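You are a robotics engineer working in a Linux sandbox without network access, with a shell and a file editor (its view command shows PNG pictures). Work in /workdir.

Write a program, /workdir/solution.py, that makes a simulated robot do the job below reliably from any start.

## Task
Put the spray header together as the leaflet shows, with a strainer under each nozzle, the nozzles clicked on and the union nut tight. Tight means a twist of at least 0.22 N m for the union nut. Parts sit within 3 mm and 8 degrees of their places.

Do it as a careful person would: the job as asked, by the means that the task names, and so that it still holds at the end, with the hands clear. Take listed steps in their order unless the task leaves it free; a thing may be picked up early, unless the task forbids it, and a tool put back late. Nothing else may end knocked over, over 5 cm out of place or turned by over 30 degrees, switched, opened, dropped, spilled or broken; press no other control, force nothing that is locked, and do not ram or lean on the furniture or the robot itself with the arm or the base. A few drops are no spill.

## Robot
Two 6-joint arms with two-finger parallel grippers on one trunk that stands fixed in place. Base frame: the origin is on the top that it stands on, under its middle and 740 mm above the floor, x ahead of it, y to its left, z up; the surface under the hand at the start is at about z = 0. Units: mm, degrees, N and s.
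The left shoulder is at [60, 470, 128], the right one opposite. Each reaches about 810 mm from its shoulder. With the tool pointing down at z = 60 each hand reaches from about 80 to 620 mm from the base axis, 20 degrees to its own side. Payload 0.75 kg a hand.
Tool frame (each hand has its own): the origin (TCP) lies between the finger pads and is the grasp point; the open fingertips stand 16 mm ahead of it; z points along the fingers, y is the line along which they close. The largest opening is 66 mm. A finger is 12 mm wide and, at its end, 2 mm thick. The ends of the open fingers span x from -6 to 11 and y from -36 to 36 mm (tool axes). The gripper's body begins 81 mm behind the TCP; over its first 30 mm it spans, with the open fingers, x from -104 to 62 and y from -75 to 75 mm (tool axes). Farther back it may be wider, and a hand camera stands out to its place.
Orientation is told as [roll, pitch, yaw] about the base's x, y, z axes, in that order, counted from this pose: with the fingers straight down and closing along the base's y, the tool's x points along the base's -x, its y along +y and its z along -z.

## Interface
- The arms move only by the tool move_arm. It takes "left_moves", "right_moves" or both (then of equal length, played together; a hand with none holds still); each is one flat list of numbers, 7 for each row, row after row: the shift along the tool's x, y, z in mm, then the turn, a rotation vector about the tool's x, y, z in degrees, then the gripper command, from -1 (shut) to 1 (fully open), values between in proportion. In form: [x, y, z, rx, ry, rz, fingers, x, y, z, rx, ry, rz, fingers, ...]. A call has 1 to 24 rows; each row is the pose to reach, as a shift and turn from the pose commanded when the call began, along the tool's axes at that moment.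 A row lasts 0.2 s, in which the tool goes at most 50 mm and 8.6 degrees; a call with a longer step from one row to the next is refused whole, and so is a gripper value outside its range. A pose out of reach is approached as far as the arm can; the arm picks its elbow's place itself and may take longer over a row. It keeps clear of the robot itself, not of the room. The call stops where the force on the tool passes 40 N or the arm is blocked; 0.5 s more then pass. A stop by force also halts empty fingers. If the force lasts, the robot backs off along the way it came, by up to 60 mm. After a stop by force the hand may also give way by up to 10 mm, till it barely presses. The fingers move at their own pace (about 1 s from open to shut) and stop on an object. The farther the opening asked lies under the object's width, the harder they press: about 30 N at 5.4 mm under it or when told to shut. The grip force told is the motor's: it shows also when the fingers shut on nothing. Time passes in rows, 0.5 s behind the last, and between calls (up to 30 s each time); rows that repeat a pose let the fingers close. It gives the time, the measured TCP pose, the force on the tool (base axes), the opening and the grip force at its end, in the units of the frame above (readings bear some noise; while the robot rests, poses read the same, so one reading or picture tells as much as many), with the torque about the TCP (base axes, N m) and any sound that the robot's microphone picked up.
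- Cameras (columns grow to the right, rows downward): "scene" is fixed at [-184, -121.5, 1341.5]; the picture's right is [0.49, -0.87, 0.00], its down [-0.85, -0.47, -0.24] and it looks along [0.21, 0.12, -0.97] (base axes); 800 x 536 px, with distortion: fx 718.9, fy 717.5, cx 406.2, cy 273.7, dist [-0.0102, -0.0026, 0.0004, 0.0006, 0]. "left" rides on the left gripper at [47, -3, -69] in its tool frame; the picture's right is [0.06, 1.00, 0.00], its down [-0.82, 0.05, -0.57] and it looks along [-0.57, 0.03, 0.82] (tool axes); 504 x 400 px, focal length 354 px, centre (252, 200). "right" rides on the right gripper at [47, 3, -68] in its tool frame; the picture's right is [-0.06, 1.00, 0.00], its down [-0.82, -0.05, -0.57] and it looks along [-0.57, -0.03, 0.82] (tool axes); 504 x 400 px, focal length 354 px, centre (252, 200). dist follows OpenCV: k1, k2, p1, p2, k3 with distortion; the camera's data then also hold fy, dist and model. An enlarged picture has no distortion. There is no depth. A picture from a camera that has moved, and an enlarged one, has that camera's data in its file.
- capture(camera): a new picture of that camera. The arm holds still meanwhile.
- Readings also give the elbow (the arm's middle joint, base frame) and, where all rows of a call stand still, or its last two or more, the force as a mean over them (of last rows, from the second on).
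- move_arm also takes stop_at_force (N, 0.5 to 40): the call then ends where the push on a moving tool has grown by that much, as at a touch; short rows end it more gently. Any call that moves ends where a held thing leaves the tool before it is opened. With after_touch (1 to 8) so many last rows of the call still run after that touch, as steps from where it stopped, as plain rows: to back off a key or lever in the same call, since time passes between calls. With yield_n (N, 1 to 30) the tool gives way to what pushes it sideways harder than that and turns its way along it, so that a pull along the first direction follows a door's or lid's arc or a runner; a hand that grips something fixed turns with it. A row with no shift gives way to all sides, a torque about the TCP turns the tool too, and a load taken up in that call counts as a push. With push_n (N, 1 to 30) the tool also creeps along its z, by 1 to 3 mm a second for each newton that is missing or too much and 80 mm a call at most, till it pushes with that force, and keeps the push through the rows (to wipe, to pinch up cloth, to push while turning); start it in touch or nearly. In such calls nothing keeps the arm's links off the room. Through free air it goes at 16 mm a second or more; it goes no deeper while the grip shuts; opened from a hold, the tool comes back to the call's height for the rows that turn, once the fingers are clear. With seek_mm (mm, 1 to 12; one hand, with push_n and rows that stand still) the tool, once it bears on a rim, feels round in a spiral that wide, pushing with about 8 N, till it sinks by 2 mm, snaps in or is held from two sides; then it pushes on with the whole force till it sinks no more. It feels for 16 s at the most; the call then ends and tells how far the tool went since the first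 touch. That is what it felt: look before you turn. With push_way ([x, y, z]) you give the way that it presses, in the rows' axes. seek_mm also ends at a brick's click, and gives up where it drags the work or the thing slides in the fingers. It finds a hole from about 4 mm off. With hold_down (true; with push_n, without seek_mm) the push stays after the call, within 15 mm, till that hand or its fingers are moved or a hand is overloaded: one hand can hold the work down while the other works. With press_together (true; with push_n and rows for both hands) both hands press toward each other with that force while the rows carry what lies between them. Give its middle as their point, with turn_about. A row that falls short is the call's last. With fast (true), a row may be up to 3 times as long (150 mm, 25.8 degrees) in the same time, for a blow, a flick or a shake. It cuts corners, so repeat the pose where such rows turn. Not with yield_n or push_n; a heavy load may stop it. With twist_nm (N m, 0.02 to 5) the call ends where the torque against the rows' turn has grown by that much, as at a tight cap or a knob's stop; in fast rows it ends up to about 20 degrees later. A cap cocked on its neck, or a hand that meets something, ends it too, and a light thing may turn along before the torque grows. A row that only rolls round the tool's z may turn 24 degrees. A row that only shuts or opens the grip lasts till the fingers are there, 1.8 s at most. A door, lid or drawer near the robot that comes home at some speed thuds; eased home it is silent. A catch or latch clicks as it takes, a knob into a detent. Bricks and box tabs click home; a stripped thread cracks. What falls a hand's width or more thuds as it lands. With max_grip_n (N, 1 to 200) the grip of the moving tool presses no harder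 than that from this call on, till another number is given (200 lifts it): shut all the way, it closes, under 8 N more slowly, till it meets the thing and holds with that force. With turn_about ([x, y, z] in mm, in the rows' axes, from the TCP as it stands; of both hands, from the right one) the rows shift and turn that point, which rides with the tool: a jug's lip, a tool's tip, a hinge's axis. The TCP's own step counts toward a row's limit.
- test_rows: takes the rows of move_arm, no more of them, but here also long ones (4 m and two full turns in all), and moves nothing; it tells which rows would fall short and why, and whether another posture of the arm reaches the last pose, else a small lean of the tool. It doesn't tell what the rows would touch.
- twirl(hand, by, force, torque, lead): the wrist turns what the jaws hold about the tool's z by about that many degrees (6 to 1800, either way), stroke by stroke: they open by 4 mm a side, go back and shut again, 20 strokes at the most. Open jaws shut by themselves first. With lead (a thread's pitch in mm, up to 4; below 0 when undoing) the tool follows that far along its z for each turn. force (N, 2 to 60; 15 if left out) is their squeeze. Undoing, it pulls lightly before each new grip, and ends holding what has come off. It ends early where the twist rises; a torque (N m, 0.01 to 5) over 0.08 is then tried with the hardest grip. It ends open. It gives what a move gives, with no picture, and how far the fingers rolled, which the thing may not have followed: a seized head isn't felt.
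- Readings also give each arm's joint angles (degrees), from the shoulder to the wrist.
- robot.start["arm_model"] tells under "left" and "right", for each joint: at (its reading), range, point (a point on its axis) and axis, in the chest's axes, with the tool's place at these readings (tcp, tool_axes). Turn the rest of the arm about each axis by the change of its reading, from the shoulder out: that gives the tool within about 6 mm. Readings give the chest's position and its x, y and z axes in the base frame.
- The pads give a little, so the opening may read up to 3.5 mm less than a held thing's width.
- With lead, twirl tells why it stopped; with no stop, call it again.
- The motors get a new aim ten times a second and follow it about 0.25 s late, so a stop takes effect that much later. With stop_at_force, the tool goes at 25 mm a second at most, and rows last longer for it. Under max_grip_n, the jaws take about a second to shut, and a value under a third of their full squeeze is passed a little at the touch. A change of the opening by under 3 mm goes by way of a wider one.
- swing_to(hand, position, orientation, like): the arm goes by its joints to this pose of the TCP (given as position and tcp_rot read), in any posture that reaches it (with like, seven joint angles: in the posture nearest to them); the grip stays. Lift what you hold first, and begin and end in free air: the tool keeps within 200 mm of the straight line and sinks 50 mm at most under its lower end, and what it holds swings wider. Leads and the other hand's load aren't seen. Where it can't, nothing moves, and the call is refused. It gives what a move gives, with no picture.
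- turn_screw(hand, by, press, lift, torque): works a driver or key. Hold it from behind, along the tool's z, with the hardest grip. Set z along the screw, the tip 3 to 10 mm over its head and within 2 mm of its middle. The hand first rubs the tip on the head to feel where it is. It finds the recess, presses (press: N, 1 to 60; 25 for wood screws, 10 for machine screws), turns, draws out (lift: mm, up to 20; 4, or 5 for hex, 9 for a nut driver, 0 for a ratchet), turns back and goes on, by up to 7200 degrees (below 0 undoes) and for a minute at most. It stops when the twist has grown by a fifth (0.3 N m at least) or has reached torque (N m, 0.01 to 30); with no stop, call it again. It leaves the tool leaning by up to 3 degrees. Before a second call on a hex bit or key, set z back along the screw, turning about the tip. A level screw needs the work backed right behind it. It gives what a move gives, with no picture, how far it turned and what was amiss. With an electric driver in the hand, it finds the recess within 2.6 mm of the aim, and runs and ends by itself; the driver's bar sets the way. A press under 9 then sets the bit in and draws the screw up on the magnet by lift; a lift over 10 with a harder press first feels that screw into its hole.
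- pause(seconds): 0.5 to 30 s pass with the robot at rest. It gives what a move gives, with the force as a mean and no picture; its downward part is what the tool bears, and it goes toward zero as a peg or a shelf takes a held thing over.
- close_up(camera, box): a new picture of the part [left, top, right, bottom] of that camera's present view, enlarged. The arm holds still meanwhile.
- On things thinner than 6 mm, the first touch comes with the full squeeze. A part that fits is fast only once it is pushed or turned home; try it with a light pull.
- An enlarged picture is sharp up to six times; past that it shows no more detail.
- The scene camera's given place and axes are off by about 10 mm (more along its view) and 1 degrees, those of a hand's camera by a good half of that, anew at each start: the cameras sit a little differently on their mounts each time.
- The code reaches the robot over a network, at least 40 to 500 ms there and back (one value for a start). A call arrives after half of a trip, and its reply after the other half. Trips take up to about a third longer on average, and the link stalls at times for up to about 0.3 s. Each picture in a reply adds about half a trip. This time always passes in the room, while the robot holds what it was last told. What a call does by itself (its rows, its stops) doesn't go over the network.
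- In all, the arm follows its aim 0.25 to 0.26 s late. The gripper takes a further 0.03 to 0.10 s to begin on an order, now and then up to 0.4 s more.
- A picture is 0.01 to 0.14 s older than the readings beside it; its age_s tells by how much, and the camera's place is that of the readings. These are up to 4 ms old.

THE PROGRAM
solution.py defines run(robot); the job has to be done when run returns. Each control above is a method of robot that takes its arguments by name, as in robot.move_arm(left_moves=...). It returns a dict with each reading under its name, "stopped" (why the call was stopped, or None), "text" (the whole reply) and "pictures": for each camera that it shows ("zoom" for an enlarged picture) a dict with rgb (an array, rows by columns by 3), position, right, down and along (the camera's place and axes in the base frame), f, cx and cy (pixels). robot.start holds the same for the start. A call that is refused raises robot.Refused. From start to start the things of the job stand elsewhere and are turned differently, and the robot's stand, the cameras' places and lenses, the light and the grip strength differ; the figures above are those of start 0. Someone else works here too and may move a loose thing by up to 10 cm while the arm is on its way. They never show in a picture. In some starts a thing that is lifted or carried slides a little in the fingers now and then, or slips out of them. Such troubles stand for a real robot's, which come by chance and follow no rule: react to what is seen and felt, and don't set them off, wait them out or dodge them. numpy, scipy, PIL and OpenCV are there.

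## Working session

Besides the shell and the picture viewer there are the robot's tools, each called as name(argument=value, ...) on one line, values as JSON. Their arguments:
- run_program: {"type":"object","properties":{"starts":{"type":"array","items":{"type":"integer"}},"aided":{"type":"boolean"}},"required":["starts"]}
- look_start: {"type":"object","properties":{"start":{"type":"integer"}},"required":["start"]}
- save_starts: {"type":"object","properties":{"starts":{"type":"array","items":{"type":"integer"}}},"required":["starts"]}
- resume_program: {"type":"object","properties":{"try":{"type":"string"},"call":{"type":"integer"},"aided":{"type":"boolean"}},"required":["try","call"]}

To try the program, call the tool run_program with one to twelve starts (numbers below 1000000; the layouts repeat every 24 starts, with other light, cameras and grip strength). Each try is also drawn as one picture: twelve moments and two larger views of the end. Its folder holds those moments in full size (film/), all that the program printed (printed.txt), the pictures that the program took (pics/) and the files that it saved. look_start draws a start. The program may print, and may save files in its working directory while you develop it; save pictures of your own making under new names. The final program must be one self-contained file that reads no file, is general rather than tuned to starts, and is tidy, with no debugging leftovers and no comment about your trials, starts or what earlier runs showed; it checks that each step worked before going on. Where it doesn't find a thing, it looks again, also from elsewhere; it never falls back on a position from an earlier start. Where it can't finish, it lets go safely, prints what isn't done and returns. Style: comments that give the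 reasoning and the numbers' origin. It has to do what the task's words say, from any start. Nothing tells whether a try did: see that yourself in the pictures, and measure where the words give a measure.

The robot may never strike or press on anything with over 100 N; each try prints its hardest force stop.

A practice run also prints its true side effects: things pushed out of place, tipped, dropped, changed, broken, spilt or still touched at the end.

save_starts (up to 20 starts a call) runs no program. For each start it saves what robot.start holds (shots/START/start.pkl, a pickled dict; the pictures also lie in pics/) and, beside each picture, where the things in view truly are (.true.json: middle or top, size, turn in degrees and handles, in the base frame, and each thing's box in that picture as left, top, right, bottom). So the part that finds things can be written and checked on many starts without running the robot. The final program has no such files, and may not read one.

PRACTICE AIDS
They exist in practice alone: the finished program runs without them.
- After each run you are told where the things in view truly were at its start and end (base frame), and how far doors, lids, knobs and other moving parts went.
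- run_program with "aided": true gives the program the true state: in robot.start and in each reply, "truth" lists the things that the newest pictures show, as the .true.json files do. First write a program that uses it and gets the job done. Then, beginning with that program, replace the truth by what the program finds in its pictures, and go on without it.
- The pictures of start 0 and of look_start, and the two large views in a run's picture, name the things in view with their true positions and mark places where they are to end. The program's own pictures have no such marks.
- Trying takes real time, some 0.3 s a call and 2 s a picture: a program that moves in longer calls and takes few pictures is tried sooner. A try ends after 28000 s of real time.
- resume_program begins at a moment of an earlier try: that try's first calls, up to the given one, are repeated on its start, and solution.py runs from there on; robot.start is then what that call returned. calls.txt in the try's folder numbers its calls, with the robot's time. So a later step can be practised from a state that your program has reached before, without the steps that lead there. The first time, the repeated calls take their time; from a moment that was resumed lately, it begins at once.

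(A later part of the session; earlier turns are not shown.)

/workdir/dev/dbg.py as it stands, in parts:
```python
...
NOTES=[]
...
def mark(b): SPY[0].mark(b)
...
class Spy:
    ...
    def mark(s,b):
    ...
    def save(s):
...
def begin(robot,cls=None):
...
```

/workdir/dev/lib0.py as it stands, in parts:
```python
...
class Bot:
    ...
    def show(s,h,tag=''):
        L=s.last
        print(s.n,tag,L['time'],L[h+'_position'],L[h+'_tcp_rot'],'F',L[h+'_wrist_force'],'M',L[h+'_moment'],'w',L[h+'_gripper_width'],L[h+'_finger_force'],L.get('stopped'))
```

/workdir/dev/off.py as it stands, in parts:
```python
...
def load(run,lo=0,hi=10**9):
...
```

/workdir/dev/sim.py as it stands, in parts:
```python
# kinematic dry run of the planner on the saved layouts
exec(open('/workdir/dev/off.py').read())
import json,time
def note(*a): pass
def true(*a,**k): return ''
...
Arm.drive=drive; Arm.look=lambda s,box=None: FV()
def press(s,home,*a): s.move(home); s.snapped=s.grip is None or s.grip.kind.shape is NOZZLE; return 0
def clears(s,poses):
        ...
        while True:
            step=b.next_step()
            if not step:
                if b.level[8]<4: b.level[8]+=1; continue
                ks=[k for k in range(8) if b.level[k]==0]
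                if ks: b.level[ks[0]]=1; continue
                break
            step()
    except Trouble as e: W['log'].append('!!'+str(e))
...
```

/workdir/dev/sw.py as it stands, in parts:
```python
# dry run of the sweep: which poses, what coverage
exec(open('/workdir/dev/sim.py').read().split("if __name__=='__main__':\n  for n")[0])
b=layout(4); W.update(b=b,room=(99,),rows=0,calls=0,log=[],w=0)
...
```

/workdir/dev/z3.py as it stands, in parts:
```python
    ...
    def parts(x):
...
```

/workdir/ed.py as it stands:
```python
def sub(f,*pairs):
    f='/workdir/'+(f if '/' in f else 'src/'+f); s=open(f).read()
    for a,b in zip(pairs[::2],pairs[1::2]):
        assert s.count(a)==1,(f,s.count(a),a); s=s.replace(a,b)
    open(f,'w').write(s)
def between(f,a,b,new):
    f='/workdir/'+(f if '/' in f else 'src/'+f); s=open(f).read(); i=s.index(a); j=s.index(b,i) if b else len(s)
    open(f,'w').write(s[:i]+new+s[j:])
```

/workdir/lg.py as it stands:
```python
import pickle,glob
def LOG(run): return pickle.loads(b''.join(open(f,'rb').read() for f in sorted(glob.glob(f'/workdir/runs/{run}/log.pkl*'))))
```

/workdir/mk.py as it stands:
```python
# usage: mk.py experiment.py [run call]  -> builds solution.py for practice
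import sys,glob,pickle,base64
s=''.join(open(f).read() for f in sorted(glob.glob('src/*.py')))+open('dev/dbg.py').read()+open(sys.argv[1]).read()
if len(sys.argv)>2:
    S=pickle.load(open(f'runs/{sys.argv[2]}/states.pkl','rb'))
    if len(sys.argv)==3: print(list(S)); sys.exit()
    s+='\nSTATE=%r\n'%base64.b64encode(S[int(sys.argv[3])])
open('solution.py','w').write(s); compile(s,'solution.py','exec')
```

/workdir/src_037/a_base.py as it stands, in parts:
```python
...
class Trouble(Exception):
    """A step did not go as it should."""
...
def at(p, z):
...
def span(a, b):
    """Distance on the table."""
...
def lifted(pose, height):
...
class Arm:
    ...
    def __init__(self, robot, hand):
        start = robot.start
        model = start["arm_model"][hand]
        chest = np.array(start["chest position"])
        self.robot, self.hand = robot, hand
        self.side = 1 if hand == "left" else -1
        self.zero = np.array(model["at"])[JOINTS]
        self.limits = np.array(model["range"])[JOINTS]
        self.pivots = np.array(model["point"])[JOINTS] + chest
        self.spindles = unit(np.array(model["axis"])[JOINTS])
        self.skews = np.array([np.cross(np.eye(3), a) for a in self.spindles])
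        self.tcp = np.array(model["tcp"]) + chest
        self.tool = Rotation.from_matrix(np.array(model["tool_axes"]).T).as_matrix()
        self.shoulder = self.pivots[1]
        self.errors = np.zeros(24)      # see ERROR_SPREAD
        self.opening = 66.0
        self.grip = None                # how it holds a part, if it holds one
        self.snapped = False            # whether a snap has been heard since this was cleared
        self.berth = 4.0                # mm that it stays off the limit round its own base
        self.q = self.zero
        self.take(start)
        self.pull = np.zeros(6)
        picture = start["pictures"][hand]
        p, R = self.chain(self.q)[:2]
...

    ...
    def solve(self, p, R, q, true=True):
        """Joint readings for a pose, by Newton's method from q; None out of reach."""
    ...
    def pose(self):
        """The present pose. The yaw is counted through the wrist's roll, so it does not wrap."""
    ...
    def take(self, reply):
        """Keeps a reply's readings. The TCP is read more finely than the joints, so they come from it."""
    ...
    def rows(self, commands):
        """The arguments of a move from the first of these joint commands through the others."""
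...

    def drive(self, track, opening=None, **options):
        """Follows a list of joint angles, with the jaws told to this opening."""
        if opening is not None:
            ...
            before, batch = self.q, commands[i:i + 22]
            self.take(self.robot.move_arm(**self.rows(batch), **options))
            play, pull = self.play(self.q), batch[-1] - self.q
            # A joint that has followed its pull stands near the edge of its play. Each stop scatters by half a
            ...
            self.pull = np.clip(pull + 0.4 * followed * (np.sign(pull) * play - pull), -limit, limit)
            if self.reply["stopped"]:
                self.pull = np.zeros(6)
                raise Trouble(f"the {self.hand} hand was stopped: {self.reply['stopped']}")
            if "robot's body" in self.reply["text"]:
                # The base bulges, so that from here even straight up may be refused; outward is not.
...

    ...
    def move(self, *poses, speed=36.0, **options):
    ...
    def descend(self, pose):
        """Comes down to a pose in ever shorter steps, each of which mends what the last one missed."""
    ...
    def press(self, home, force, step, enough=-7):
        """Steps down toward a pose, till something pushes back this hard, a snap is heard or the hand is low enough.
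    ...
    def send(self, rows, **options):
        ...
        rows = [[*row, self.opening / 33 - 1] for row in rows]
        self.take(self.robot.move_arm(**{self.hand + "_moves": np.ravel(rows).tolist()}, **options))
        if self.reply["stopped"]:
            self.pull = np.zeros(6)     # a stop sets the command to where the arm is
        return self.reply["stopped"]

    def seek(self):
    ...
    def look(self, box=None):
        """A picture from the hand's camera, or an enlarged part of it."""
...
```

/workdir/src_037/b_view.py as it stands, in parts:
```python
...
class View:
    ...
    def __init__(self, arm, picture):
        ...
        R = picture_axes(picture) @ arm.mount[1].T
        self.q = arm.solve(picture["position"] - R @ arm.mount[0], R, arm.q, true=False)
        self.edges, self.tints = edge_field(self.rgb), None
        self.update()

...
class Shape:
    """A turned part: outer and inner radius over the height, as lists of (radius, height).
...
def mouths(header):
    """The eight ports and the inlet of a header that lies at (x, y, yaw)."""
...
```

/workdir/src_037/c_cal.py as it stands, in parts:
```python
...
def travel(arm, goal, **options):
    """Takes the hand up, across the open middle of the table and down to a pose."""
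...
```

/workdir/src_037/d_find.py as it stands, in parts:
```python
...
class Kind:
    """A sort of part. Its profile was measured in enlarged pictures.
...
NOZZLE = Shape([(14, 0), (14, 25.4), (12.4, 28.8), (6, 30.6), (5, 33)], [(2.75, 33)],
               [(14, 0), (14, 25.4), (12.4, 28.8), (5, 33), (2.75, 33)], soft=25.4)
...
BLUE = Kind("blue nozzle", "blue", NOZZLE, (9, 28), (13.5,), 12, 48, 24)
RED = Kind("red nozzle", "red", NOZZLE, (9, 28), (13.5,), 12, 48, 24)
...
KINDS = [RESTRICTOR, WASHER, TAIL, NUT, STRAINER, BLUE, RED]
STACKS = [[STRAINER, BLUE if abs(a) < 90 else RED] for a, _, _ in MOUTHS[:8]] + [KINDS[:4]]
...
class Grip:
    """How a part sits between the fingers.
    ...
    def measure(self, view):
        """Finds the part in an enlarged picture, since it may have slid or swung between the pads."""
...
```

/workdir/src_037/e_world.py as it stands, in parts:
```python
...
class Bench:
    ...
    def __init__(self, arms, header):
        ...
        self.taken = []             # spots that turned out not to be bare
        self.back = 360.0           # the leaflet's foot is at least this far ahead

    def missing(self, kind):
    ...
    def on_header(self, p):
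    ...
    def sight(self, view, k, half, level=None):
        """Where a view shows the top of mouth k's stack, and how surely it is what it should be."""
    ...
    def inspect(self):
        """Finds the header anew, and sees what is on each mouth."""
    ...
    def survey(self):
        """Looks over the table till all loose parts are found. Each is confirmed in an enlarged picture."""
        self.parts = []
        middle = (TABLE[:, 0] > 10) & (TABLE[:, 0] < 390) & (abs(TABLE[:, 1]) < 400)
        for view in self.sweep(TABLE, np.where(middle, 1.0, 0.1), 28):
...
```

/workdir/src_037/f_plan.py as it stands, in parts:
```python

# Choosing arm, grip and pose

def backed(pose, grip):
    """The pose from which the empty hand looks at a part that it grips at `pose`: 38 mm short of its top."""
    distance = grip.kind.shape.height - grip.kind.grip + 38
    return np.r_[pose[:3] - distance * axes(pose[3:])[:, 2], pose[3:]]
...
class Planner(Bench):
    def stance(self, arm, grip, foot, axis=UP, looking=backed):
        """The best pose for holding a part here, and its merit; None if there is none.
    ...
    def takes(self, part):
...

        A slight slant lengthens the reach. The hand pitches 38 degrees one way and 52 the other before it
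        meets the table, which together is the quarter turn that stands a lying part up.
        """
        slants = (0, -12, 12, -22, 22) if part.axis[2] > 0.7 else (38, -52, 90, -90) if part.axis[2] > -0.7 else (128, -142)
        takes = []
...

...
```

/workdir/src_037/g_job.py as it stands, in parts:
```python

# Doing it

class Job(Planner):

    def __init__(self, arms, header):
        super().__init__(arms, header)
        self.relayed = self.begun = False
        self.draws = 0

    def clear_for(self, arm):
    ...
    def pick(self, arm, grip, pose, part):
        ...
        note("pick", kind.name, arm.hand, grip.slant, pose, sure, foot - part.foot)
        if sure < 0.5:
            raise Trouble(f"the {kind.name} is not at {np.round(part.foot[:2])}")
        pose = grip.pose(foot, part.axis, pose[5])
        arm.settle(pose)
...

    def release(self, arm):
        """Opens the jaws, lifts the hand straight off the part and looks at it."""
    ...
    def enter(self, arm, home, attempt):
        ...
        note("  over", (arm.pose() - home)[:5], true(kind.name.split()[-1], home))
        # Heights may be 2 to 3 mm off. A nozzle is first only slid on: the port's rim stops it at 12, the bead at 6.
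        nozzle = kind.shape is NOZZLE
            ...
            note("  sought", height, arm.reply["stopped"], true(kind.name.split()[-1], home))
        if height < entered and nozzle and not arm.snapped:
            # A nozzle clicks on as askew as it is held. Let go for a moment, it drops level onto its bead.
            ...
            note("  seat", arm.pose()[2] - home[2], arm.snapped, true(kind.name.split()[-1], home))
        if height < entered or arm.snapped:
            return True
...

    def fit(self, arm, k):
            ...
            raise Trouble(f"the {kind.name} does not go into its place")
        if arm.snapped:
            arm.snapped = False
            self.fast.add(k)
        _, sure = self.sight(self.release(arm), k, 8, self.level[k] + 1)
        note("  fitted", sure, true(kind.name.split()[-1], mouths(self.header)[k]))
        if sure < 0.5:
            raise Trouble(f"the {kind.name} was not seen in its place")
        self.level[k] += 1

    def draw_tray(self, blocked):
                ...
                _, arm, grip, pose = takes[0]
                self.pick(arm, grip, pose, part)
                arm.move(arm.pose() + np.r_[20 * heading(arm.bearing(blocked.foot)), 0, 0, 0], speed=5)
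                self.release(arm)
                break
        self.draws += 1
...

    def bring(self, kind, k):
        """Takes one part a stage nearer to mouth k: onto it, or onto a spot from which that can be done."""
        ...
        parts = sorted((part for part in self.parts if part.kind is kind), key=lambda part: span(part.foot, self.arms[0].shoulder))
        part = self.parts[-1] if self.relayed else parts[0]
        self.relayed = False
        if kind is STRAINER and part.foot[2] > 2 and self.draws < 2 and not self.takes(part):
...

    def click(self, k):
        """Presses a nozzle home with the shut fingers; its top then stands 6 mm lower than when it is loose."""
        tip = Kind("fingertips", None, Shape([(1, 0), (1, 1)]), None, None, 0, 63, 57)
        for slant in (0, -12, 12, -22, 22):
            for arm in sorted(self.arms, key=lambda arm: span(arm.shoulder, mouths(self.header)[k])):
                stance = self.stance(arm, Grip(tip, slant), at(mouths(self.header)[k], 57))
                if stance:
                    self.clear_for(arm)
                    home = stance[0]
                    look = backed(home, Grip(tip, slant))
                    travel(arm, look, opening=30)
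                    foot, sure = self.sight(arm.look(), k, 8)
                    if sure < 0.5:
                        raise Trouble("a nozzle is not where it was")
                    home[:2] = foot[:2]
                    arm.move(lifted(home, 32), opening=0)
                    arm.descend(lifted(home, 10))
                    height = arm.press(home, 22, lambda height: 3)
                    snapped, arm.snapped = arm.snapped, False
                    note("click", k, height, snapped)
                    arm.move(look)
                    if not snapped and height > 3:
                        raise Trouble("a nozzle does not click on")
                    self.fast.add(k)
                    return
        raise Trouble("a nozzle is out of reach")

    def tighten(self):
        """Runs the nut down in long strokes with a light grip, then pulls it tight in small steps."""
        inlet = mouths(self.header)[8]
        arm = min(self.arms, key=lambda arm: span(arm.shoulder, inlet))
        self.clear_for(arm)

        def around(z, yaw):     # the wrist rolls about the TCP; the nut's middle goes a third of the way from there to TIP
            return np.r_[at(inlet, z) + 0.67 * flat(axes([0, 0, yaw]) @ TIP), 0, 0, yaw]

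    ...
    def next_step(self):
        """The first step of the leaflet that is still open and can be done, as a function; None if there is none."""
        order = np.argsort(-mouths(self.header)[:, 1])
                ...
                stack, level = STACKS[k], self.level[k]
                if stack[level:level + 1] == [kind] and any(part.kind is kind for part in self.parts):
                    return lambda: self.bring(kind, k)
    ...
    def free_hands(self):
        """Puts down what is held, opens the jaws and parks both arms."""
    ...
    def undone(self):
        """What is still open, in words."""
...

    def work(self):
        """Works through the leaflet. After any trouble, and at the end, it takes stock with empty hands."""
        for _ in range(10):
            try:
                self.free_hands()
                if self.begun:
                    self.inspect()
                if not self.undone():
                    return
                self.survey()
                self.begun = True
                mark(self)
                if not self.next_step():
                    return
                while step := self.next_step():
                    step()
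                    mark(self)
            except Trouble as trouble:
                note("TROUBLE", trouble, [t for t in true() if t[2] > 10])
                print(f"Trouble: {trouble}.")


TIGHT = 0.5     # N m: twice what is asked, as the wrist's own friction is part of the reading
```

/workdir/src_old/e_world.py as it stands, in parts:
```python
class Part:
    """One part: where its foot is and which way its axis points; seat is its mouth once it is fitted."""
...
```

```bash
cd /workdir; cat > dev/t2.py <<'E'
exec(open('/workdir/dev/off.py').read())
for spec in sys.argv[1:]:
    run,lo,hi,h=spec.split(':'); lo=int(lo);hi=int(hi)
    arms,V,L=load(run,10**6); a=arms[h]; print(spec)
    for nm,k,o in L[1:]:
        if lo<=o['n']<=hi and 'time' in o:
            a.take(o); p=a.pose(); T=[t for t in o.get('truth',[]) if 'nozzle' in t['name'] and span(t['centre'],p)<25]
            print(o['n'],nm[:4],p.round(1),'w',o[h+'_gripper_width'],o[h+'_wrist_force'],[(t['centre'],t['tilt']) for t in T],'SNAP'*('snap' in o['text']))
E
python3 dev/t2.py 037_start96035:698:716:right 037_start720017:552:568:right 037_start168039:644:674:left 037_start168039:712:726:right 037_start1855:646:660:right; grep -h -e "^\[69[0-9].*fit " runs/037_start96035/notes.txt; grep -h -e "^\[55[0-9].*fit " runs/037_start720017/notes.txt;  grep -h -e "^\[6[34][0-9].*fit " -e "^\[7[01][0-9].*fit " runs/037_start168039/notes.txt
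```

```text
037_start96035:698:716:right
698 move [242.6 -54.2  69.2  -0.    0.5  66.8] w 26.7 [1.4, 0.6, 3.1] [([245.0, -52.0, 73.0], 0)] 
699 move [242.4 -54.8  65.5  -0.    0.7  66.4] w 26.7 [-0.6, -1.2, 2.4] [([244.0, -52.0, 69.0], 1)] 
700 move [241.5 -54.5  64.2  -0.    0.7  66.5] w 26.7 [0.2, 0.3, 2.9] [([244.0, -52.0, 68.0], 1)] 
701 move [241.6 -54.7  58.9  -0.1   0.7  66.6] w 26.7 [0.7, 1.9, 1.8] [([244.0, -52.0, 63.0], 0)] 
702 move [241.8 -54.   55.    0.    0.5  66.4] w 26.7 [-1.4, -1.2, 3.0] [([244.0, -52.0, 59.0], 0)] 
703 move [242.1 -53.6  48.8   0.    0.6  66.3] w 26.7 [0.6, 1.2, 2.2] [([244.0, -51.0, 53.0], 0)] 
704 move [242.5 -53.9  46.5  -0.    0.4  66.4] w 26.7 [0.8, 1.9, 3.3] [([245.0, -52.0, 50.0], 2)] 
705 move [242.3 -53.8  45.3  -0.    0.4  66.8] w 26.7 [-0.3, 0.9, 5.9] [([245.0, -52.0, 49.0], 1)] 
706 move [242.4 -53.7  42.2  -0.    0.3  66.4] w 26.7 [0.6, 0.8, 8.0] [([245.0, -52.0, 46.0], 1)] 
707 move [241.9 -54.5  39.5  -0.    0.4  66.3] w 34.0 [0.3, -0.5, 3.1] [([245.0, -52.0, 46.0], 1)] 
708 move [241.9 -54.6  39.3  -0.    0.4  66.3] w 27.0 [-0.8, -2.9, 4.9] [([245.0, -52.0, 46.0], 1)] 
709 move [242.1 -54.5  38.7  -0.    0.5  66.5] w 27.0 [-2.8, -5.1, 8.6] [([245.0, -52.0, 45.0], 1)] 
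710 move [242.2 -54.5  38.4  -0.    0.5  66.5] w 27.0 [-1.7, -3.8, 10.1] [([245.0, -52.0, 45.0], 2)] 
711 move [242.8 -53.3  36.5   0.1   0.   66.4] w 27.0 [-0.7, -1.3, 13.8] [([245.0, -51.0, 44.0], 6)] 
712 move [242.7 -53.4  35.4   0.1  -0.1  66.3] w 27.0 [0.4, -1.7, 15.5] [([245.0, -51.0, 43.0], 6)] 
713 move [242.4 -53.4  34.4   0.   -0.   66.7] w 27.0 [-0.3, -1.4, 15.1] [([245.0, -51.0, 42.0], 6)] SNAP
714 move [241.1 -56.   24.2   0.1   1.1  66.9] w 43.1 [1.0, 0.9, 3.4] [([245.0, -51.0, 42.0], 5)] 
715 move [242.  -52.2  86.    0.1   0.7  66.9] w 43.1 [0.8, 1.8, -4.9] [([245.0, -51.0, 42.0], 5)] 
037_start720017:552:568:right
554 move [130.4  87.9  79.3   0.1  -9.8  82.7] w 27.0 [-0.9, -6.2, 0.4] [([126.0, 89.0, 86.0], 1)] 
555 move [132.1  86.3  69.3  -0.   -9.8  82.9] w 27.0 [-0.7, 2.4, 3.0] [([128.0, 87.0, 76.0], 1)] 
556 move [132.6  87.6  64.5  -0.   -9.7  82.9] w 27.0 [-1.1, -6.7, 0.7] [([128.0, 88.0, 71.0], 1)] 
557 move [131.1  85.3  57.6  -0.2  -9.3  82.4] w 27.0 [1.1, 1.5, 3.5] [([126.0, 87.0, 65.0], 1)] 
558 move [130.9  85.4  50.7  -0.1  -9.   82.4] w 27.0 [0.2, 1.6, 3.0] [([126.0, 87.0, 58.0], 2)] 
559 move [131.1  87.6  45.    0.2  -9.7  82.9] w 27.0 [0.8, 0.3, 4.9] [([127.0, 89.0, 52.0], 1)] 
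560 move [131.   88.3  40.6  -0.1 -10.   82.6] w 27.0 [0.7, 6.9, 4.8] [([127.0, 89.0, 48.0], 0)] 
561 move [130.8  86.7  38.2  -0.1  -9.5  82.6] w 33.6 [-0.2, -2.1, 1.2] [([127.0, 89.0, 48.0], 0)] 
562 move [130.6  85.1  36.3  -0.1  -9.2  82.6] w 26.9 [-0.6, 1.7, 2.5] [([127.0, 89.0, 48.0], 0)] 
563 move [130.8  85.   34.8   0.1  -9.3  83.1] w 26.9 [0.5, -2.4, 8.3] [([127.0, 90.0, 47.0], 0)] 
564 move [130.9  85.6  33.5   0.1  -9.5  82.8] w 26.9 [-1.3, -9.7, 8.8] [([127.0, 90.0, 45.0], 2)] 
565 move [130.8  86.6  30.5   0.1  -9.6  82.7] w 26.9 [-1.4, -13.7, 12.3] [([127.0, 91.0, 42.0], 6)] 
566 move [130.9  86.7  29.8   0.1  -9.8  82.7] w 26.9 [-0.8, -10.8, 19.8] [([127.0, 91.0, 42.0], 7)] SNAP
567 move [132.1  88.9  20.5  -0.2  -9.8  82.3] w 42.7 [-0.5, -3.9, 2.1] [([127.0, 91.0, 42.0], 6)] 
568 move [129.7  75.2  78.8   0.1  -9.   82.8] w 42.7 [-0.1, 5.8, -2.4] [([127.0, 91.0, 42.0], 6)] 
037_start168039:644:674:left
644 move [188.7 194.3  66.4  -0.2 -20.8 -65. ] w 26.8 [-0.8, 1.0, -0.1] [([187.0, 192.0, 72.0], 1)] 
645 move [190.2 193.6  63.4  -0.  -20.9 -64.7] w 26.8 [-0.1, -1.3, 3.6] [([189.0, 191.0, 69.0], 1)] 
646 move [189.3 195.2  61.1  -0.  -20.7 -64.7] w 26.8 [1.1, -2.2, 2.0] [([188.0, 193.0, 67.0], 1)] 
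647 move [188.4 194.8  57.7  -0.  -20.9 -64.7] w 26.8 [-0.1, -1.5, 4.4] [([187.0, 192.0, 64.0], 1)] 
648 move [187.6 196.1  54.    0.  -20.5 -64.7] w 26.8 [0.0, 0.7, 1.3] [([186.0, 194.0, 60.0], 1)] 
649 move [187.9 195.6  47.4  -0.  -20.6 -64.7] w 26.8 [0.6, -0.8, 3.3] [([186.0, 193.0, 53.0], 1)] 
650 move [188.9 194.8  44.6   0.  -20.5 -64.7] w 26.9 [-0.3, -0.4, 3.8] [([187.0, 193.0, 51.0], 1)] 
651 move [189.  194.9  41.9   0.  -20.8 -64.6] w 26.9 [-0.2, -0.9, 6.8] [([187.0, 193.0, 48.0], 0)] 
652 move [188.7 196.3  40.3   0.2 -20.6 -64.8] w 33.8 [0.7, -1.4, 4.0] [([187.0, 193.0, 48.0], 0)] 
653 move [188.6 196.1  40.2   0.  -20.5 -64.5] w 25.9 [0.2, -0.4, 6.0] [([188.0, 193.0, 48.0], 2)] 
654 move [188.9 195.6  38.2  -0.  -20.7 -64.4] w 25.6 [-1.0, 2.5, 11.2] [([188.0, 192.0, 45.0], 6)] 
655 move [188.6 195.8  37.2   0.1 -20.7 -65. ] w 25.5 [-1.6, 4.8, 13.9] [([188.0, 191.0, 44.0], 7)] 
656 move [188.8 195.3  35.3   0.1 -20.7 -65.1] w 25.5 [-2.4, 6.4, 16.1] [([189.0, 191.0, 43.0], 10)] 
657 move [188.9 195.4  35.    0.  -20.9 -64.8] w 25.3 [-5.8, 15.5, 30.4] [([188.0, 191.0, 42.0], 10)] 
658 move [188.  194.9  29.   -0.3 -20.3 -64.2] w 43.5 [0.0, -0.9, 4.0] [([188.0, 191.0, 42.0], 8)] 
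659 move [181.2 214.5  87.    0.2 -20.5 -65. ] w 43.5 [2.4, -5.5, 0.0] [([188.0, 191.0, 42.0], 8)] 
661 move [192.1 190.8  93.4   0.3   0.1 -64.6] w 30.3 [1.0, -1.8, 3.6] [([188.0, 191.0, 42.0], 8)] 
663 move [193.6 185.9  86.2   0.   -0.3 -64.7] w 0.2 [-2.1, 1.9, 0.4] [([188.0, 191.0, 42.0], 8)] 
664 move [194.  185.8  78.3   0.1  -0.4 -64.7] w 0.2 [0.2, -1.2, 4.2] [([188.0, 191.0, 42.0], 8)] 
665 move [192.9 185.3  73.9   0.1  -0.3 -64.6] w 0.2 [0.6, -0.9, 2.5] [([188.0, 191.0, 42.0], 8)] 
666 move [192.5 186.5  70.1   0.   -0.3 -64.7] w 0.2 [0.9, -2.3, 3.8] [([188.0, 191.0, 42.0], 8)] 
667 move [192.8 185.5  67.7   0.   -0.4 -64.5] w 0.2 [1.0, -1.8, 3.9] [([188.0, 191.0, 42.0], 8)] 
668 move [192.6 186.2  64.9   0.   -0.3 -64.5] w 0.2 [0.9, -1.4, 3.7] [([188.0, 191.0, 42.0], 8)] 
669 move [191.6 186.2  61.3  -0.2   0.2 -65.1] w 0.2 [-0.7, 0.1, 3.8] [([188.0, 191.0, 42.0], 8)] 
670 move [191.9 186.   59.3  -0.2  -0.2 -64.7] w 0.2 [0.1, -1.7, 12.1] [([188.0, 191.0, 42.0], 8)] 
671 move [192.  186.1  59.3   0.1  -0.3 -64.6] w 0.2 [-1.0, -1.3, 16.1] [([188.0, 191.0, 42.0], 8)] 
672 move [192.2 186.2  59.2   0.1  -0.3 -64.7] w 0.2 [-2.0, 1.3, 20.2] [([188.0, 191.0, 42.0], 8)] 
673 move [192.2 186.2  59.   -0.1  -0.4 -64.7] w 0.2 [-3.7, 3.9, 28.9] [([188.0, 191.0, 42.0], 8)] SNAP
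674 move [190.3 196.1  86.1  -0.1   1.7 -64.7] w 0.2 [-0.8, 0.0, -5.3] [([188.0, 192.0, 42.0], 4)] 
037_start168039:712:726:right
712 move [281.5 -30.1  62.1   0.2   0.6  78.7] w 26.9 [-2.9, -5.9, -0.5] [([279.0, -27.0, 69.0], 1)] 
713 move [282.3 -27.3  55.5  -0.2   0.   78.1] w 26.9 [1.0, 1.0, 3.0] [([280.0, -24.0, 62.0], 0)] 
714 move [281.5 -29.9  47.3  -0.    0.3  78.1] w 26.9 [1.8, 3.3, 3.1] [([279.0, -26.0, 54.0], 0)] 
715 move [282.4 -27.6  43.6  -0.   -0.1  78.4] w 26.9 [-3.3, -5.0, 4.5] [([280.0, -24.0, 50.0], 0)] 
716 move [282.3 -27.5  41.9   0.2  -0.2  78.1] w 26.9 [-2.2, -3.2, 7.7] [([280.0, -24.0, 49.0], 0)] 
717 move [283.3 -25.8  39.3   0.   -0.5  78.1] w 33.5 [0.0, -0.1, 2.3] [([280.0, -24.0, 48.0], 0)] 
718 move [282.9 -25.7  39.    0.   -0.5  78.1] w 26.6 [-1.5, -4.7, 2.8] [([280.0, -24.0, 48.0], 1)] 
719 move [282.9 -25.6  36.2  -0.1  -0.6  78.4] w 26.6 [1.1, 1.2, 5.3] [([280.0, -24.0, 45.0], 1)] 
720 move [282.8 -25.6  35.8  -0.2  -0.6  78.3] w 26.6 [1.9, 3.5, 6.1] [([280.0, -24.0, 45.0], 1)] 
721 move [282.6 -26.1  34.1  -0.2  -0.7  78.6] w 26.7 [5.5, 13.6, 9.6] [([280.0, -25.0, 44.0], 2)] 
722 move [282.5 -26.2  33.   -0.1  -0.7  78.4] w 26.7 [5.1, 10.3, 10.3] [([280.0, -25.0, 42.0], 3)] 
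723 move [282.4 -26.4  32.   -0.2  -0.5  78.2] w 26.7 [3.1, 8.2, 12.5] [([280.0, -25.0, 41.0], 4)] SNAP
724 move [276.1 -31.1  25.    0.4   1.3  78.5] w 42.4 [-0.6, 3.6, 10.2] [([280.0, -25.0, 41.0], 4)] 
725 move [283.3 -34.5  78.6   0.4   2.   78.1] w 42.7 [0.4, 0.6, -4.9] [([280.0, -25.0, 41.0], 4)] 
037_start1855:646:660:right
646 move [209.5  17.8  65.1  -0.2   1.2  73.2] w 26.3 [4.2, 14.5, -0.5] [([211.0, 18.0, 71.0], 1)] 
647 move [209.6  18.5  62.9   0.4   0.9  72.8] w 26.3 [0.4, 3.1, 0.3] [([211.0, 18.0, 68.0], 1)] 
648 move [209.4  18.1  59.7   0.1   0.8  72.8] w 26.3 [0.5, 0.5, 3.2] [([211.0, 18.0, 65.0], 0)] 
649 move [210.4  17.5  53.6  -0.3   1.4  73. ] w 26.3 [-1.8, -7.0, 1.3] [([212.0, 17.0, 59.0], 1)] 
650 move [210.4  19.4  46.9  -0.2   1.   72.9] w 26.3 [-0.1, 1.1, 3.1] [([212.0, 19.0, 52.0], 0)] 
651 move [209.3  19.4  41.7   0.    0.8  73. ] w 26.3 [1.6, 6.1, 3.9] [([211.0, 19.0, 47.0], 0)] 
652 move [209.3  19.1  41.3   0.    0.9  73. ] w 34.2 [-0.6, -1.8, 2.3] [([211.0, 19.0, 47.0], 0)] 
653 move [209.4  18.3  41.4   0.1   1.   73. ] w 26.6 [-0.6, -2.4, 1.8] [([211.0, 19.0, 47.0], 0)] 
654 move [209.4  18.9  40.4   0.2   0.9  73.5] w 26.6 [0.5, 0.6, 7.7] [([211.0, 19.0, 46.0], 1)] 
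655 move [209.4  19.   40.1   0.1   0.9  73.3] w 26.6 [-2.8, -5.8, 8.7] [([211.0, 19.0, 46.0], 1)] 
656 move [209.4  19.3  38.9   0.1   0.8  72.9] w 26.1 [-1.6, -1.7, 9.8] [([211.0, 20.0, 45.0], 3)] 
657 move [209.4  19.7  37.2  -0.1   0.8  72.9] w 26.0 [-2.0, -2.4, 10.3] [([211.0, 20.0, 43.0], 4)] 
658 move [209.8  19.5  35.   -0.1   0.9  73.1] w 26.0 [-0.1, 2.4, 14.5] [([211.0, 20.0, 41.0], 4)] SNAP
659 move [212.3  17.5  27.5  -0.    1.4  73. ] w 42.8 [-0.2, 1.3, 3.5] [([211.0, 20.0, 41.0], 4)] 
660 move [213.4  19.3  90.2  -0.3   1.2  72.8] w 42.8 [1.4, 3.7, -3.7] [([211.0, 20.0, 41.0], 4)] 
[694 1065] fit 0 0 [241.26 -53.56  36.85   0.     0.    66.49] 0.88 [ 0.61 -1.2   0.  ]
[552 832] fit 5 1 [131.41  87.48  33.54   0.   -10.85  82.7 ] 0.81 [ 0.   -0.05  0.  ]
[639 968] fit 1 0 [190.05 194.8   33.44   0.   -22.   -64.67] 0.88 [-1.17  0.06  0.  ]
[709 1068] fit 7 0 [281.95 -27.7   34.69   0.     0.    78.34] 0.88 [ 0.59 -0.08  0.  ]
```

```bash
cd /workdir; ls runs | tr '\n' ' '; cat > tmp/a.py <<'E'
import sys,glob; sys.path.insert(0,'/workdir')
from lg import LOG
import numpy as np
for run in sorted(glob.glob('runs/*')):
    run=run[5:]
    try: L=LOG(run)
    except Exception as e: continue
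    out=[]
    for i,(name,k,d) in enumerate(L):
        if name=='move_arm' and 'snap' in d.get('text',''):
            h='left' if 'left_moves' in k else 'right'
            p=d[h+'_position']
            T=[t for t in d.get('truth',[]) or [] if 'nozzle' in t['name'] and np.hypot(t['centre'][0]-p[0],t['centre'][1]-p[1])<28 and t['centre'][2]>35]
            T2=[t for t in L[min(i+3,len(L)-1)][2].get('truth',[]) or [] if 'nozzle' in t['name'] and np.hypot(t['centre'][0]-p[0],t['centre'][1]-p[1])<28 and t['centre'][2]>35]
            if T: out.append('%d%s%s'%(T[0]['tilt'],'>%d'%T2[0]['tilt'] if T2 else '','c'*(d[h+'_gripper_width']<5)))
    if out: print(run,' '.join(out))
E
python3 tmp/a.py
```

```text
002_start1 004_start4 005_start0 006_start0 007_start0 007_start3 008_start0 008_start3 009_start0 010_start0 011_start5 011_start8 012_start0 012_start4 013_start0 013_start4 014_start0 014_start12 014_start2 014_start21 014_start4 014_start7 015_start2 015_start21 015_start4 015_start7 016_start0 017_start0 018_start0 018_start5 018_start8 019_start0 019_start8 020_start0 020_start8 021_start0 022_start0 023_start0 024_start0 025_start0 026_start0 027_start0 027_start4 027_start5 028_start0 028_start4 028_start5 028_start8 029_start0 030_start0 031_start8 032_start0 032_start1 032_start10 032_start11 032_start12 032_start2 032_start3 032_start4 032_start5 032_start6 032_start7 032_start9 033_start0 034_start0 035_start5 036_start19 036_start2 036_start20 036_start26 036_start29 036_start43 036_start5 036_start53 037_start1226 037_start13338 037_start168039 037_start1855 037_start21852 037_start24486 037_start2968 037_start360013 037_start6302 037_start720017 037_start7997 037_start96035 026_start0 0>0
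028_start4 1>1 0>0 0>0 1>1
028_start5 0>0 0>0 1>1 0>0
031_start8 8>7c
037_start1226 1>1 1>1 1>1 1>1
037_start13338 3>3 2>2 1>1 4>4
037_start168039 1>1 0>0 8>4c 4>4
037_start1855 0>0 4>4 1>1 0>0
037_start21852 0>0 1>0 2>2 0>0 1>1 1>1
037_start24486 1>1 3>3 1 0>0 2>2 1>1 3>3
037_start2968 4>4 1>1 1>1 2>2
037_start360013 1>1 3>3 1>1 1>1
037_start6302 0>0 1>1 2>2 3>3
037_start720017 7>6 1>0 2>2 1>1
037_start7997 1>1 1>1 1>1 1>1
037_start96035 2>2 4>4 0>0 6>5
```

```bash
cd /workdir; python3 dev/t2.py 037_start2968:652:690:right | cut -c1-160; cat > tmp/a.py <<'E'
import sys,glob,re; sys.path.insert(0,'/workdir')
from lg import LOG
from collections import Counter
C=Counter()
for run in sorted(glob.glob('runs/037*')):
    L=LOG(run[5:])
    for name,k,d in L:
        for l in d.get('text','').split('\n'):
            if 'sound' in l or 'heard' in l or 'microphone' in l:
                C[re.sub(r'[\d.]+','#',l)]+=1
                if 'snap' not in l or '2968' in run: print(run,d['n'],l)
print(C)
E
python3 tmp/a.py
```

```text
037_start2968:652:690:right
652 move [265.6 112.   44.1  -0.2 -21.5  85.3] w 26.1 [0.3, 2.4, 5.2] [] 
653 move [265.7 112.   43.4   0.2 -21.7  86. ] w 26.1 [-2.0, -4.2, 4.9] [] 
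654 move [267.2 110.5  39.9   0.1 -21.6  85.8] w 34.1 [1.1, 1.2, 3.7] [] 
655 move [265.8 110.5  39.6   0.3 -21.5  85.9] w 25.8 [-2.7, -5.3, 1.4] [] 
656 move [265.9 110.8  37.1  -0.1 -21.5  85.6] w 25.8 [-0.4, 0.6, 8.6] [] 
657 move [265.8 111.5  36.2   0.1 -21.7  85.2] w 25.7 [-1.5, -2.1, 11.4] [] 
658 move [265.9 111.5  36.1   0.2 -21.8  85.2] w 25.7 [-4.2, -9.7, 10.9] [] 
659 move [265.8 111.5  35.9  -0.3 -21.7  85.6] w 25.7 [-7.0, -17.5, 11.4] [] 
660 move [265.9 111.7  35.5  -0.1 -21.6  85.8] w 25.7 [-6.3, -13.5, 14.9] [] 
661 move [266.  111.8  35.3   0.2 -21.7  85.3] w 25.7 [-5.6, -13.0, 16.4] [] 
662 move [266.1 111.8  34.8   0.  -21.6  85.2] w 25.7 [-2.4, -8.9, 19.8] [] 
663 move [265.9 112.   33.9  -0.1 -21.7  85.3] w 25.7 [-2.6, -8.4, 20.0] [] 
664 move [265.5 111.8  32.9  -0.2 -21.7  85.5] w 25.4 [-8.3, -21.0, 18.1] [] 
665 move [265.6 111.8  32.4  -0.1 -21.7  85.4] w 25.4 [-3.9, -7.6, 24.0] [] 
666 move [273.2 110.5  26.9  -0.3 -22.   85.4] w 43.8 [-0.5, -2.6, 16.0] [] SNAP
667 move [265.9  86.9  66.9  -0.1 -20.   85.5] w 43.4 [6.2, 14.8, -0.7] [] 
669 move [ 292.  -402.1  217.8    1.1    0.6    0.3] w 43.4 [6.0, 2.7, 2.6] [] 
670 move [ 291.3 -402.4  217.3    1.1    0.7    0.3] w 43.4 [6.6, 1.6, 2.4] [] 
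672 move [ 291.1 -402.5  217.2    1.1    0.7    0.3] w 43.4 [5.8, 1.4, 2.7] [] 
673 move [ 291.  -402.5  217.1    1.1    0.7    0.3] w 43.4 [6.3, 0.7, 2.9] [] 
674 move [ 290.9 -402.5  217.     1.1    0.7    0.3] w 43.4 [5.7, 1.1, 1.3] [] 
675 move [ 290.8 -402.6  217.     1.1    0.7    0.3] w 43.4 [5.8, 0.8, 2.1] [] 
676 move [ 290.7 -402.6  216.9    1.1    0.7    0.3] w 43.4 [4.1, 0.6, 1.0] [] 
677 move [ 290.6 -402.6  216.9    1.1    0.7    0.3] w 43.4 [4.6, 0.6, 1.9] [] 
678 move [ 290.5 -402.6  216.8    1.1    0.7    0.3] w 43.4 [3.6, -0.1, 1.6] [] 
679 move [ 290.4 -402.7  216.8    1.1    0.7    0.3] w 43.4 [3.9, 1.1, 1.2] [] 
680 move [ 290.3 -402.7  216.8    1.1    0.7    0.3] w 43.4 [4.0, 1.5, 1.2] [] 
681 move [ 290.2 -402.7  216.8    1.1    0.7    0.3] w 43.4 [3.7, 0.2, 1.6] [] 
682 move [ 290.2 -402.7  216.7    1.1    0.7    0.3] w 43.4 [3.1, 0.5, 2.4] [] 
683 move [ 290.1 -402.4  216.8    1.1    0.7    0.3] w 43.4 [3.5, 1.3, 1.8] [] 
684 move [ 290.1 -402.4  216.8    1.1    0.7    0.3] w 43.4 [3.7, -0.7, 1.0] [] 
690 move [ 289.9 -402.5  216.9    1.1    0.7    0.4] w 43.4 [3.1, 0.5, 0.2] [] 
runs/037_start2968 610 heard: snap
runs/037_start2968 666 heard: snap
runs/037_start2968 715 heard: snap
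runs/037_start2968 746 heard: snap
runs/037_start2968 776 heard: snap
runs/037_start2968 805 heard: snap
runs/037_start2968 835 heard: snap
runs/037_start2968 865 heard: snap
Counter({'heard: snap': 96})
```

```bash
cd /workdir; cat > tmp/e.py <<'E'
import sys; sys.path.insert(0,'/workdir')
from ed import *
# one door to the robot's moves
sub('a_base.py','''    def drive(self, track, opening=None, **options):''','''    def order(self, **arguments):
        """One call of move_arm; gives the reason if it was stopped."""
        try:
            self.take(self.robot.move_arm(**arguments))
        except self.robot.Refused as refusal:
            raise Trouble(f"a move of the {self.hand} hand was refused: {refusal}") from refusal
        if self.reply["stopped"]:
            self.pull = np.zeros(6)     # a stop sets the command to where the arm is
        return self.reply["stopped"]

    def drive(self, track, opening=None, **options):''',
'''            self.take(self.robot.move_arm(**self.rows(batch), **options))
''','''            if stopped := self.order(**self.rows(batch), **options):
                raise Trouble(f"the {self.hand} hand was stopped: {stopped}")
''',
'''            if self.reply["stopped"]:
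                self.pull = np.zeros(6)
                raise Trouble(f"the {self.hand} hand was stopped: {self.reply['stopped']}")
''','',
'''        self.take(self.robot.move_arm(**{self.hand + "_moves": np.ravel(rows).tolist()}, **options))
        if self.reply["stopped"]:
            self.pull = np.zeros(6)     # a stop sets the command to where the arm is
        return self.reply["stopped"]
''','''        return self.order(**{self.hand + "_moves": np.ravel(rows).tolist()}, **options)
''',
'''        self.berth = 4.0                # mm that it stays off the limit round its own base''',
'''        self.berth = 10.0               # mm that it keeps off the limit round its base: rows from afar are that rough''')
sub('b_view.py','''        self.q = arm.solve(picture["position"] - R @ arm.mount[0], R, arm.q, true=False)
''','''        q = arm.solve(picture["position"] - R @ arm.mount[0], R, arm.q, true=False)
        self.q = arm.q if q is None else q
''')
sub('g_job.py','''        if sure < 0.5:
            return None
        grip.measure(view)''','''        if sure < (0.5 if self.level[k] else 0.65):      # an empty mouth has no colour to vouch for it
            return None
        grip.measure(view)''')
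between('g_job.py','''        if height < entered and nozzle and not arm.snapped:''','''        if height < entered or arm.snapped:''','')
sub('g_job.py','''        if arm.snapped:
            arm.snapped = False
            self.fast.add(k)
        _, sure = self.sight(self.release(arm), k, 8, self.level[k] + 1)
''','''        _, sure = self.sight(self.release(arm), k, 8, self.level[k] + 1)
        if arm.snapped:
            arm.snapped = False
            self.fast.add(k)
''',
'''A nozzle is first only slid on: the port's rim stops it at 12, the bead at 6.''','''A nozzle is only slid on here: the port's rim stops it at 12, the bead at 6.''')
between('g_job.py','''    def click(self, k):''','''    def tighten(self):''','''    def click(self, k):
        """Presses a nozzle home with the shut fingertips; if it will not snap, it is left to be taken off again.

        Pressed by its sides it would tip, as they lie so near its foot. It snaps at 8 to 15 N.
        """
        top = at(mouths(self.header)[k], FINGERTIPS.seat)
        arms = sorted(self.arms, key=lambda arm: span(arm.shoulder, top))
        ways = ((arm, grip, stance[0]) for grip in (Grip(FINGERTIPS, slant) for slant in SLANTS) for arm in arms
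                if (stance := self.stance(arm, grip, top)))
        arm, grip, home = next(ways, [None] * 3)
        if arm is None:
            raise Trouble("a nozzle is out of reach")
        self.clear_for(arm)
        arm.snapped = False
        for force in (20, 26, 30, None):
            travel(arm, backed(home, grip), opening=30)
            foot, sure = self.sight(arm.look(), k, 8)
            note("click", k, arm.hand, grip.slant, home, sure, arm.snapped, true("nozzle", foot))
            if arm.snapped:
                self.fast.add(k)
                return
            if sure < 0.4:
                raise Trouble("a nozzle is not where it was")
            if force:
                home[:2] = foot[:2]
                arm.move(lifted(home, 32), opening=0)
                arm.descend(lifted(home, 10))
                height = arm.press(home, force, lambda height: 3)
                note("  pressed", height, arm.push, arm.snapped, true("nozzle", foot))
                arm.move(lifted(arm.pose(), 25))
        self.level[k] -= 1
        self.parts.append(Part(STACKS[k][-1], foot))
        self.relayed = True

''')
sub('g_job.py','''        part = self.parts[-1] if self.relayed else parts[0]
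''','''        if not parts:
            raise Trouble(f"no {kind.name} was found")
        part = self.parts[-1] if self.relayed else parts[0]
''','''        self.pick(arm, grip, pose, part)
        if direct:''','''        self.pick(arm, grip, pose, part)
        if self.on_header(part.foot):
            arm.move(lifted(arm.pose(), 30), speed=10)
        if direct:''',
'''still open and can be done, as a function''','''still open, as a function''',
'''                if stack[level:level + 1] == [kind] and any(part.kind is kind for part in self.parts):''','''                if stack[level:level + 1] == [kind]:''')
between('g_job.py','''    def work(self):''',None,'''    def work(self):
        """Works through the leaflet. After any trouble, and at the end, it takes stock with empty hands.

        It gives up after six rounds in a row that have brought it no further.
        """
        best = rounds = 0
        while rounds < 6:
            try:
                self.free_hands()
                if self.begun:
                    self.inspect()
                if not self.undone():
                    return
                self.begun = True
                self.survey()
                mark(self)
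                while step := self.next_step():
                    step()
                    mark(self)
            except Trouble as trouble:
                note("TROUBLE", trouble, [t for t in true() if t[2] > 10])
                print(f"Taking stock, as {trouble}.")
            progress = sum(self.level) + len(self.fast)
            best, rounds = max(best, progress), 0 if progress > best else rounds + 1
''')
sub('g_job.py','''# Doing it
''','''# Doing it

TIGHT = 0.5     # N m: twice what is asked, as the wrist's own friction is part of the reading

# For the planner, the shut fingertips are a part whose place is the top of a nozzle, loose (63) or home (57).
FINGERTIPS = Kind("fingertips", None, Shape([(1, 0), (1, 1)]), None, None, 0, 63, 57)

''')
sub('f_plan.py','''# Choosing arm, grip and pose
''','''# Choosing arm, grip and pose

SLANTS = (0, -12, 12, -22, 22)      # a slight slant of the hand lengthens its reach

''','''        A slight slant lengthens the reach. The hand pitches 38 degrees one way and 52 the other before it
        meets the table, which together is the quarter turn that stands a lying part up.''','''        The hand pitches 38 degrees one way and 52 the other before it meets the table, which together is the
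        quarter turn that stands a lying part up.''','''slants = (0, -12, 12, -22, 22) if''','''slants = SLANTS if''')
sub('e_world.py','''        self.parts = []
        middle =''','''        self.parts, self.relayed = [], False
        middle =''','''        self.back = 360.0 ''','''        self.relayed = False        # whether the last of the parts is on its way to a mouth
        self.back = 360.0 ''')
sub('g_job.py','''self.relayed = self.begun = False''','''self.begun = False''')
E
python3 tmp/e.py; sed -n 1,30p src/g_job.py
```

```text
# Doing it

TIGHT = 0.5     # N m: twice what is asked, as the wrist's own friction is part of the reading

# For the planner, the shut fingertips are a part whose place is the top of a nozzle, loose (63) or home (57).
FINGERTIPS = Kind("fingertips", None, Shape([(1, 0), (1, 1)]), None, None, 0, 63, 57)


class Job(Planner):

    def __init__(self, arms, header):
        super().__init__(arms, header)
        self.begun = False
        self.draws = 0

    def clear_for(self, arm):
        withdraw(self.arms[arm is self.arms[0]])

    def pick(self, arm, grip, pose, part):
        kind = part.kind
        self.clear_for(arm)
        travel(arm, backed(pose, grip), opening=opening_for(kind))
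        foot, sure = examine(arm.look(), kind, part.foot, 13)
        note("pick", kind.name, arm.hand, grip.slant, pose, sure, foot - part.foot)
        if sure < 0.5:
            raise Trouble(f"the {kind.name} is not at {np.round(part.foot[:2])}")
        pose = grip.pose(foot, part.axis, pose[5])
        arm.settle(pose)
```

```bash
cd /workdir; export OMP_NUM_THREADS=1 OPENBLAS_NUM_THREADS=1; cat > tmp/e.py <<'E'
import sys; sys.path.insert(0,'/workdir')
from ed import *
between('g_job.py','''        for force in (20, 26, 30, None):''','''        self.level[k] -= 1''','''        for force in (20, 26, 30):
            travel(arm, backed(home, grip), opening=30)
            foot, sure = self.sight(arm.look(), k, 8)
            note("click", k, arm.hand, grip.slant, home, sure, true("nozzle", foot))
            if sure < 0.4:
                raise Trouble("a nozzle is not where it was")
            home[:2] = foot[:2]
            arm.move(lifted(home, 32), opening=0)
            arm.descend(lifted(home, 10))
            arm.press(home, force, lambda height: 3)
            note("  pressed", (arm.pose() - home)[:3], arm.push, arm.snapped, true("nozzle", foot))
            arm.move(lifted(arm.pose(), 30))
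            note("  clicked", true("nozzle", foot))
            if arm.snapped:
                return self.fast.add(k)
''')
sub('g_job.py','''        if arm.snapped:
            arm.snapped = False
            self.fast.add(k)
        note("  fitted"''','''        if arm.snapped:
            self.fast.add(k)
        note("  fitted"''')
between('g_job.py','''    def work(self):''',None,'''    def take_stock(self):
        """With empty hands: what is on the header, and where the other parts are."""
        self.free_hands()
        if any(self.level) or self.begun:
            self.inspect()
        self.begun = True
        if self.undone():
            self.survey()

    def work(self):
        """Works through the leaflet. It takes stock at the start, after any trouble and at the end.

        It gives up after twelve steps or troubles in a row that have brought it no further.
        """
        best, idle, unsure = 0, 0, True
        while idle < 12:
            try:
                if unsure or not self.undone():
                    self.take_stock()
                    if not self.undone():
                        return
                    unsure = False
                mark(self)
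                self.next_step()()
            except Trouble as trouble:
                note("TROUBLE", trouble, [t for t in true() if t[2] > 10])
                print(f"Taking stock, as {trouble}.")
                unsure = True
            progress = sum(self.level) + len(self.fast)
            best, idle = max(best, progress), 0 if progress > best else idle + 1
''')
sub('g_job.py','if any(self.level) or self.begun:','if self.begun:')
sub('dev/sim.py','s.snapped=s.grip is None or s.grip.kind.shape is NOZZLE','s.snapped=s.grip is None',
 '''            step=b.next_step()
            if not step:
                if b.level[8]<4: b.level[8]+=1; continue
                ks=[k for k in range(8) if b.level[k]==0]
                if ks: b.level[ks[0]]=1; continue
                break
            step()''','''            step=b.next_step()
            if not step: break
            try: step()
            except Trouble as e:
                if 'was found' not in str(e) or 'no way' in str(e): raise
                kind=[k for k in KINDS if k.name in str(e)][0]; k=sorted(b.missing(kind),key=lambda k:-mouths(b.header)[k][1])[0]; b.level[k]+=1; b.fast.add(k) if kind.shape is NOZZLE else 0''')
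E
python3 tmp/e.py; cat > dev/q2.py <<'E'
# nozzles only
def run(robot):
    global STACKS, KINDS
    STACKS=[[s[1]] for s in STACKS[:8]]+[[]]; KINDS=[BLUE,RED]
    r,b=begin(robot,Job)
    try:
        b.survey()
        for _ in range(40):
            step=None
            for kind in KINDS:
                for k in np.argsort(-mouths(b.header)[:8,1]):
                    if step is None and STACKS[k][0] is kind:
                        if b.level[k]==0: step=lambda kind=kind,k=k: b.bring(kind,k)
                        elif k not in b.fast: step=lambda k=k: b.click(k)
            if not step: break
            try: step()
            except Trouble as t: note('TROUBLE',t); b.free_hands(); b.survey()
        b.free_hands()
    except Exception: note(traceback.format_exc())
    finally:
        r.save(); open('notes.txt','w').write(''.join(NOTES))
E
timeout 300 python3 dev/sim.py 0 2 9
```

```text
0 15 fL wL12 hL sL sL sL sL sL sL sL sL-12 bR22 bR-22 rL-22 rL-22 (np.float64(13.8), 'left', array([279., 161.,  71.,  -0.,  -0., -55.])) 1420 308 108 13
2 15 fL wL hL sL12 sL12 sL12 sL sL sL sL sL bL-12 bR22 rL rL12 (np.float64(13.8), 'left', array([232., 195.,  71.,  -0.,  -0., -58.])) 1394 306 156 12
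9 15 fL wL12 hR sL sL sL sL sL sL sL-12 sL-12 bR-12 bR rR-22 rR-22 (np.float64(-1.2), 'right', array([ 98., 101.,  91.,   0., -22.,  86.])) 1549 312 192 14
```

```bash
cd /workdir; cat > dev/q1.py <<'E'
def run(robot):
    r,b=begin(robot,Job)
    try:
        b.begun='STATE' in globals()
        b.work(); b.free_hands(); note('UNDONE',b.undone())
    except Exception: note(traceback.format_exc())
    finally:
        r.save(); open('notes.txt','w').write(''.join(NOTES))
E
python3 mk.py dev/q1.py; rm -rf src_038; cp -r src src_038; python3 -c "
print([24*k+l for k,l in zip([52,433,1320,87,5001,1910,17000,362,9001,223,35000,755],[0,1,3,4,8,9,10,19,20,21,22,23])])"
```

```text
[1248, 10393, 31683, 2092, 120032, 45849, 408010, 8707, 216044, 5373, 840022, 18143]
```

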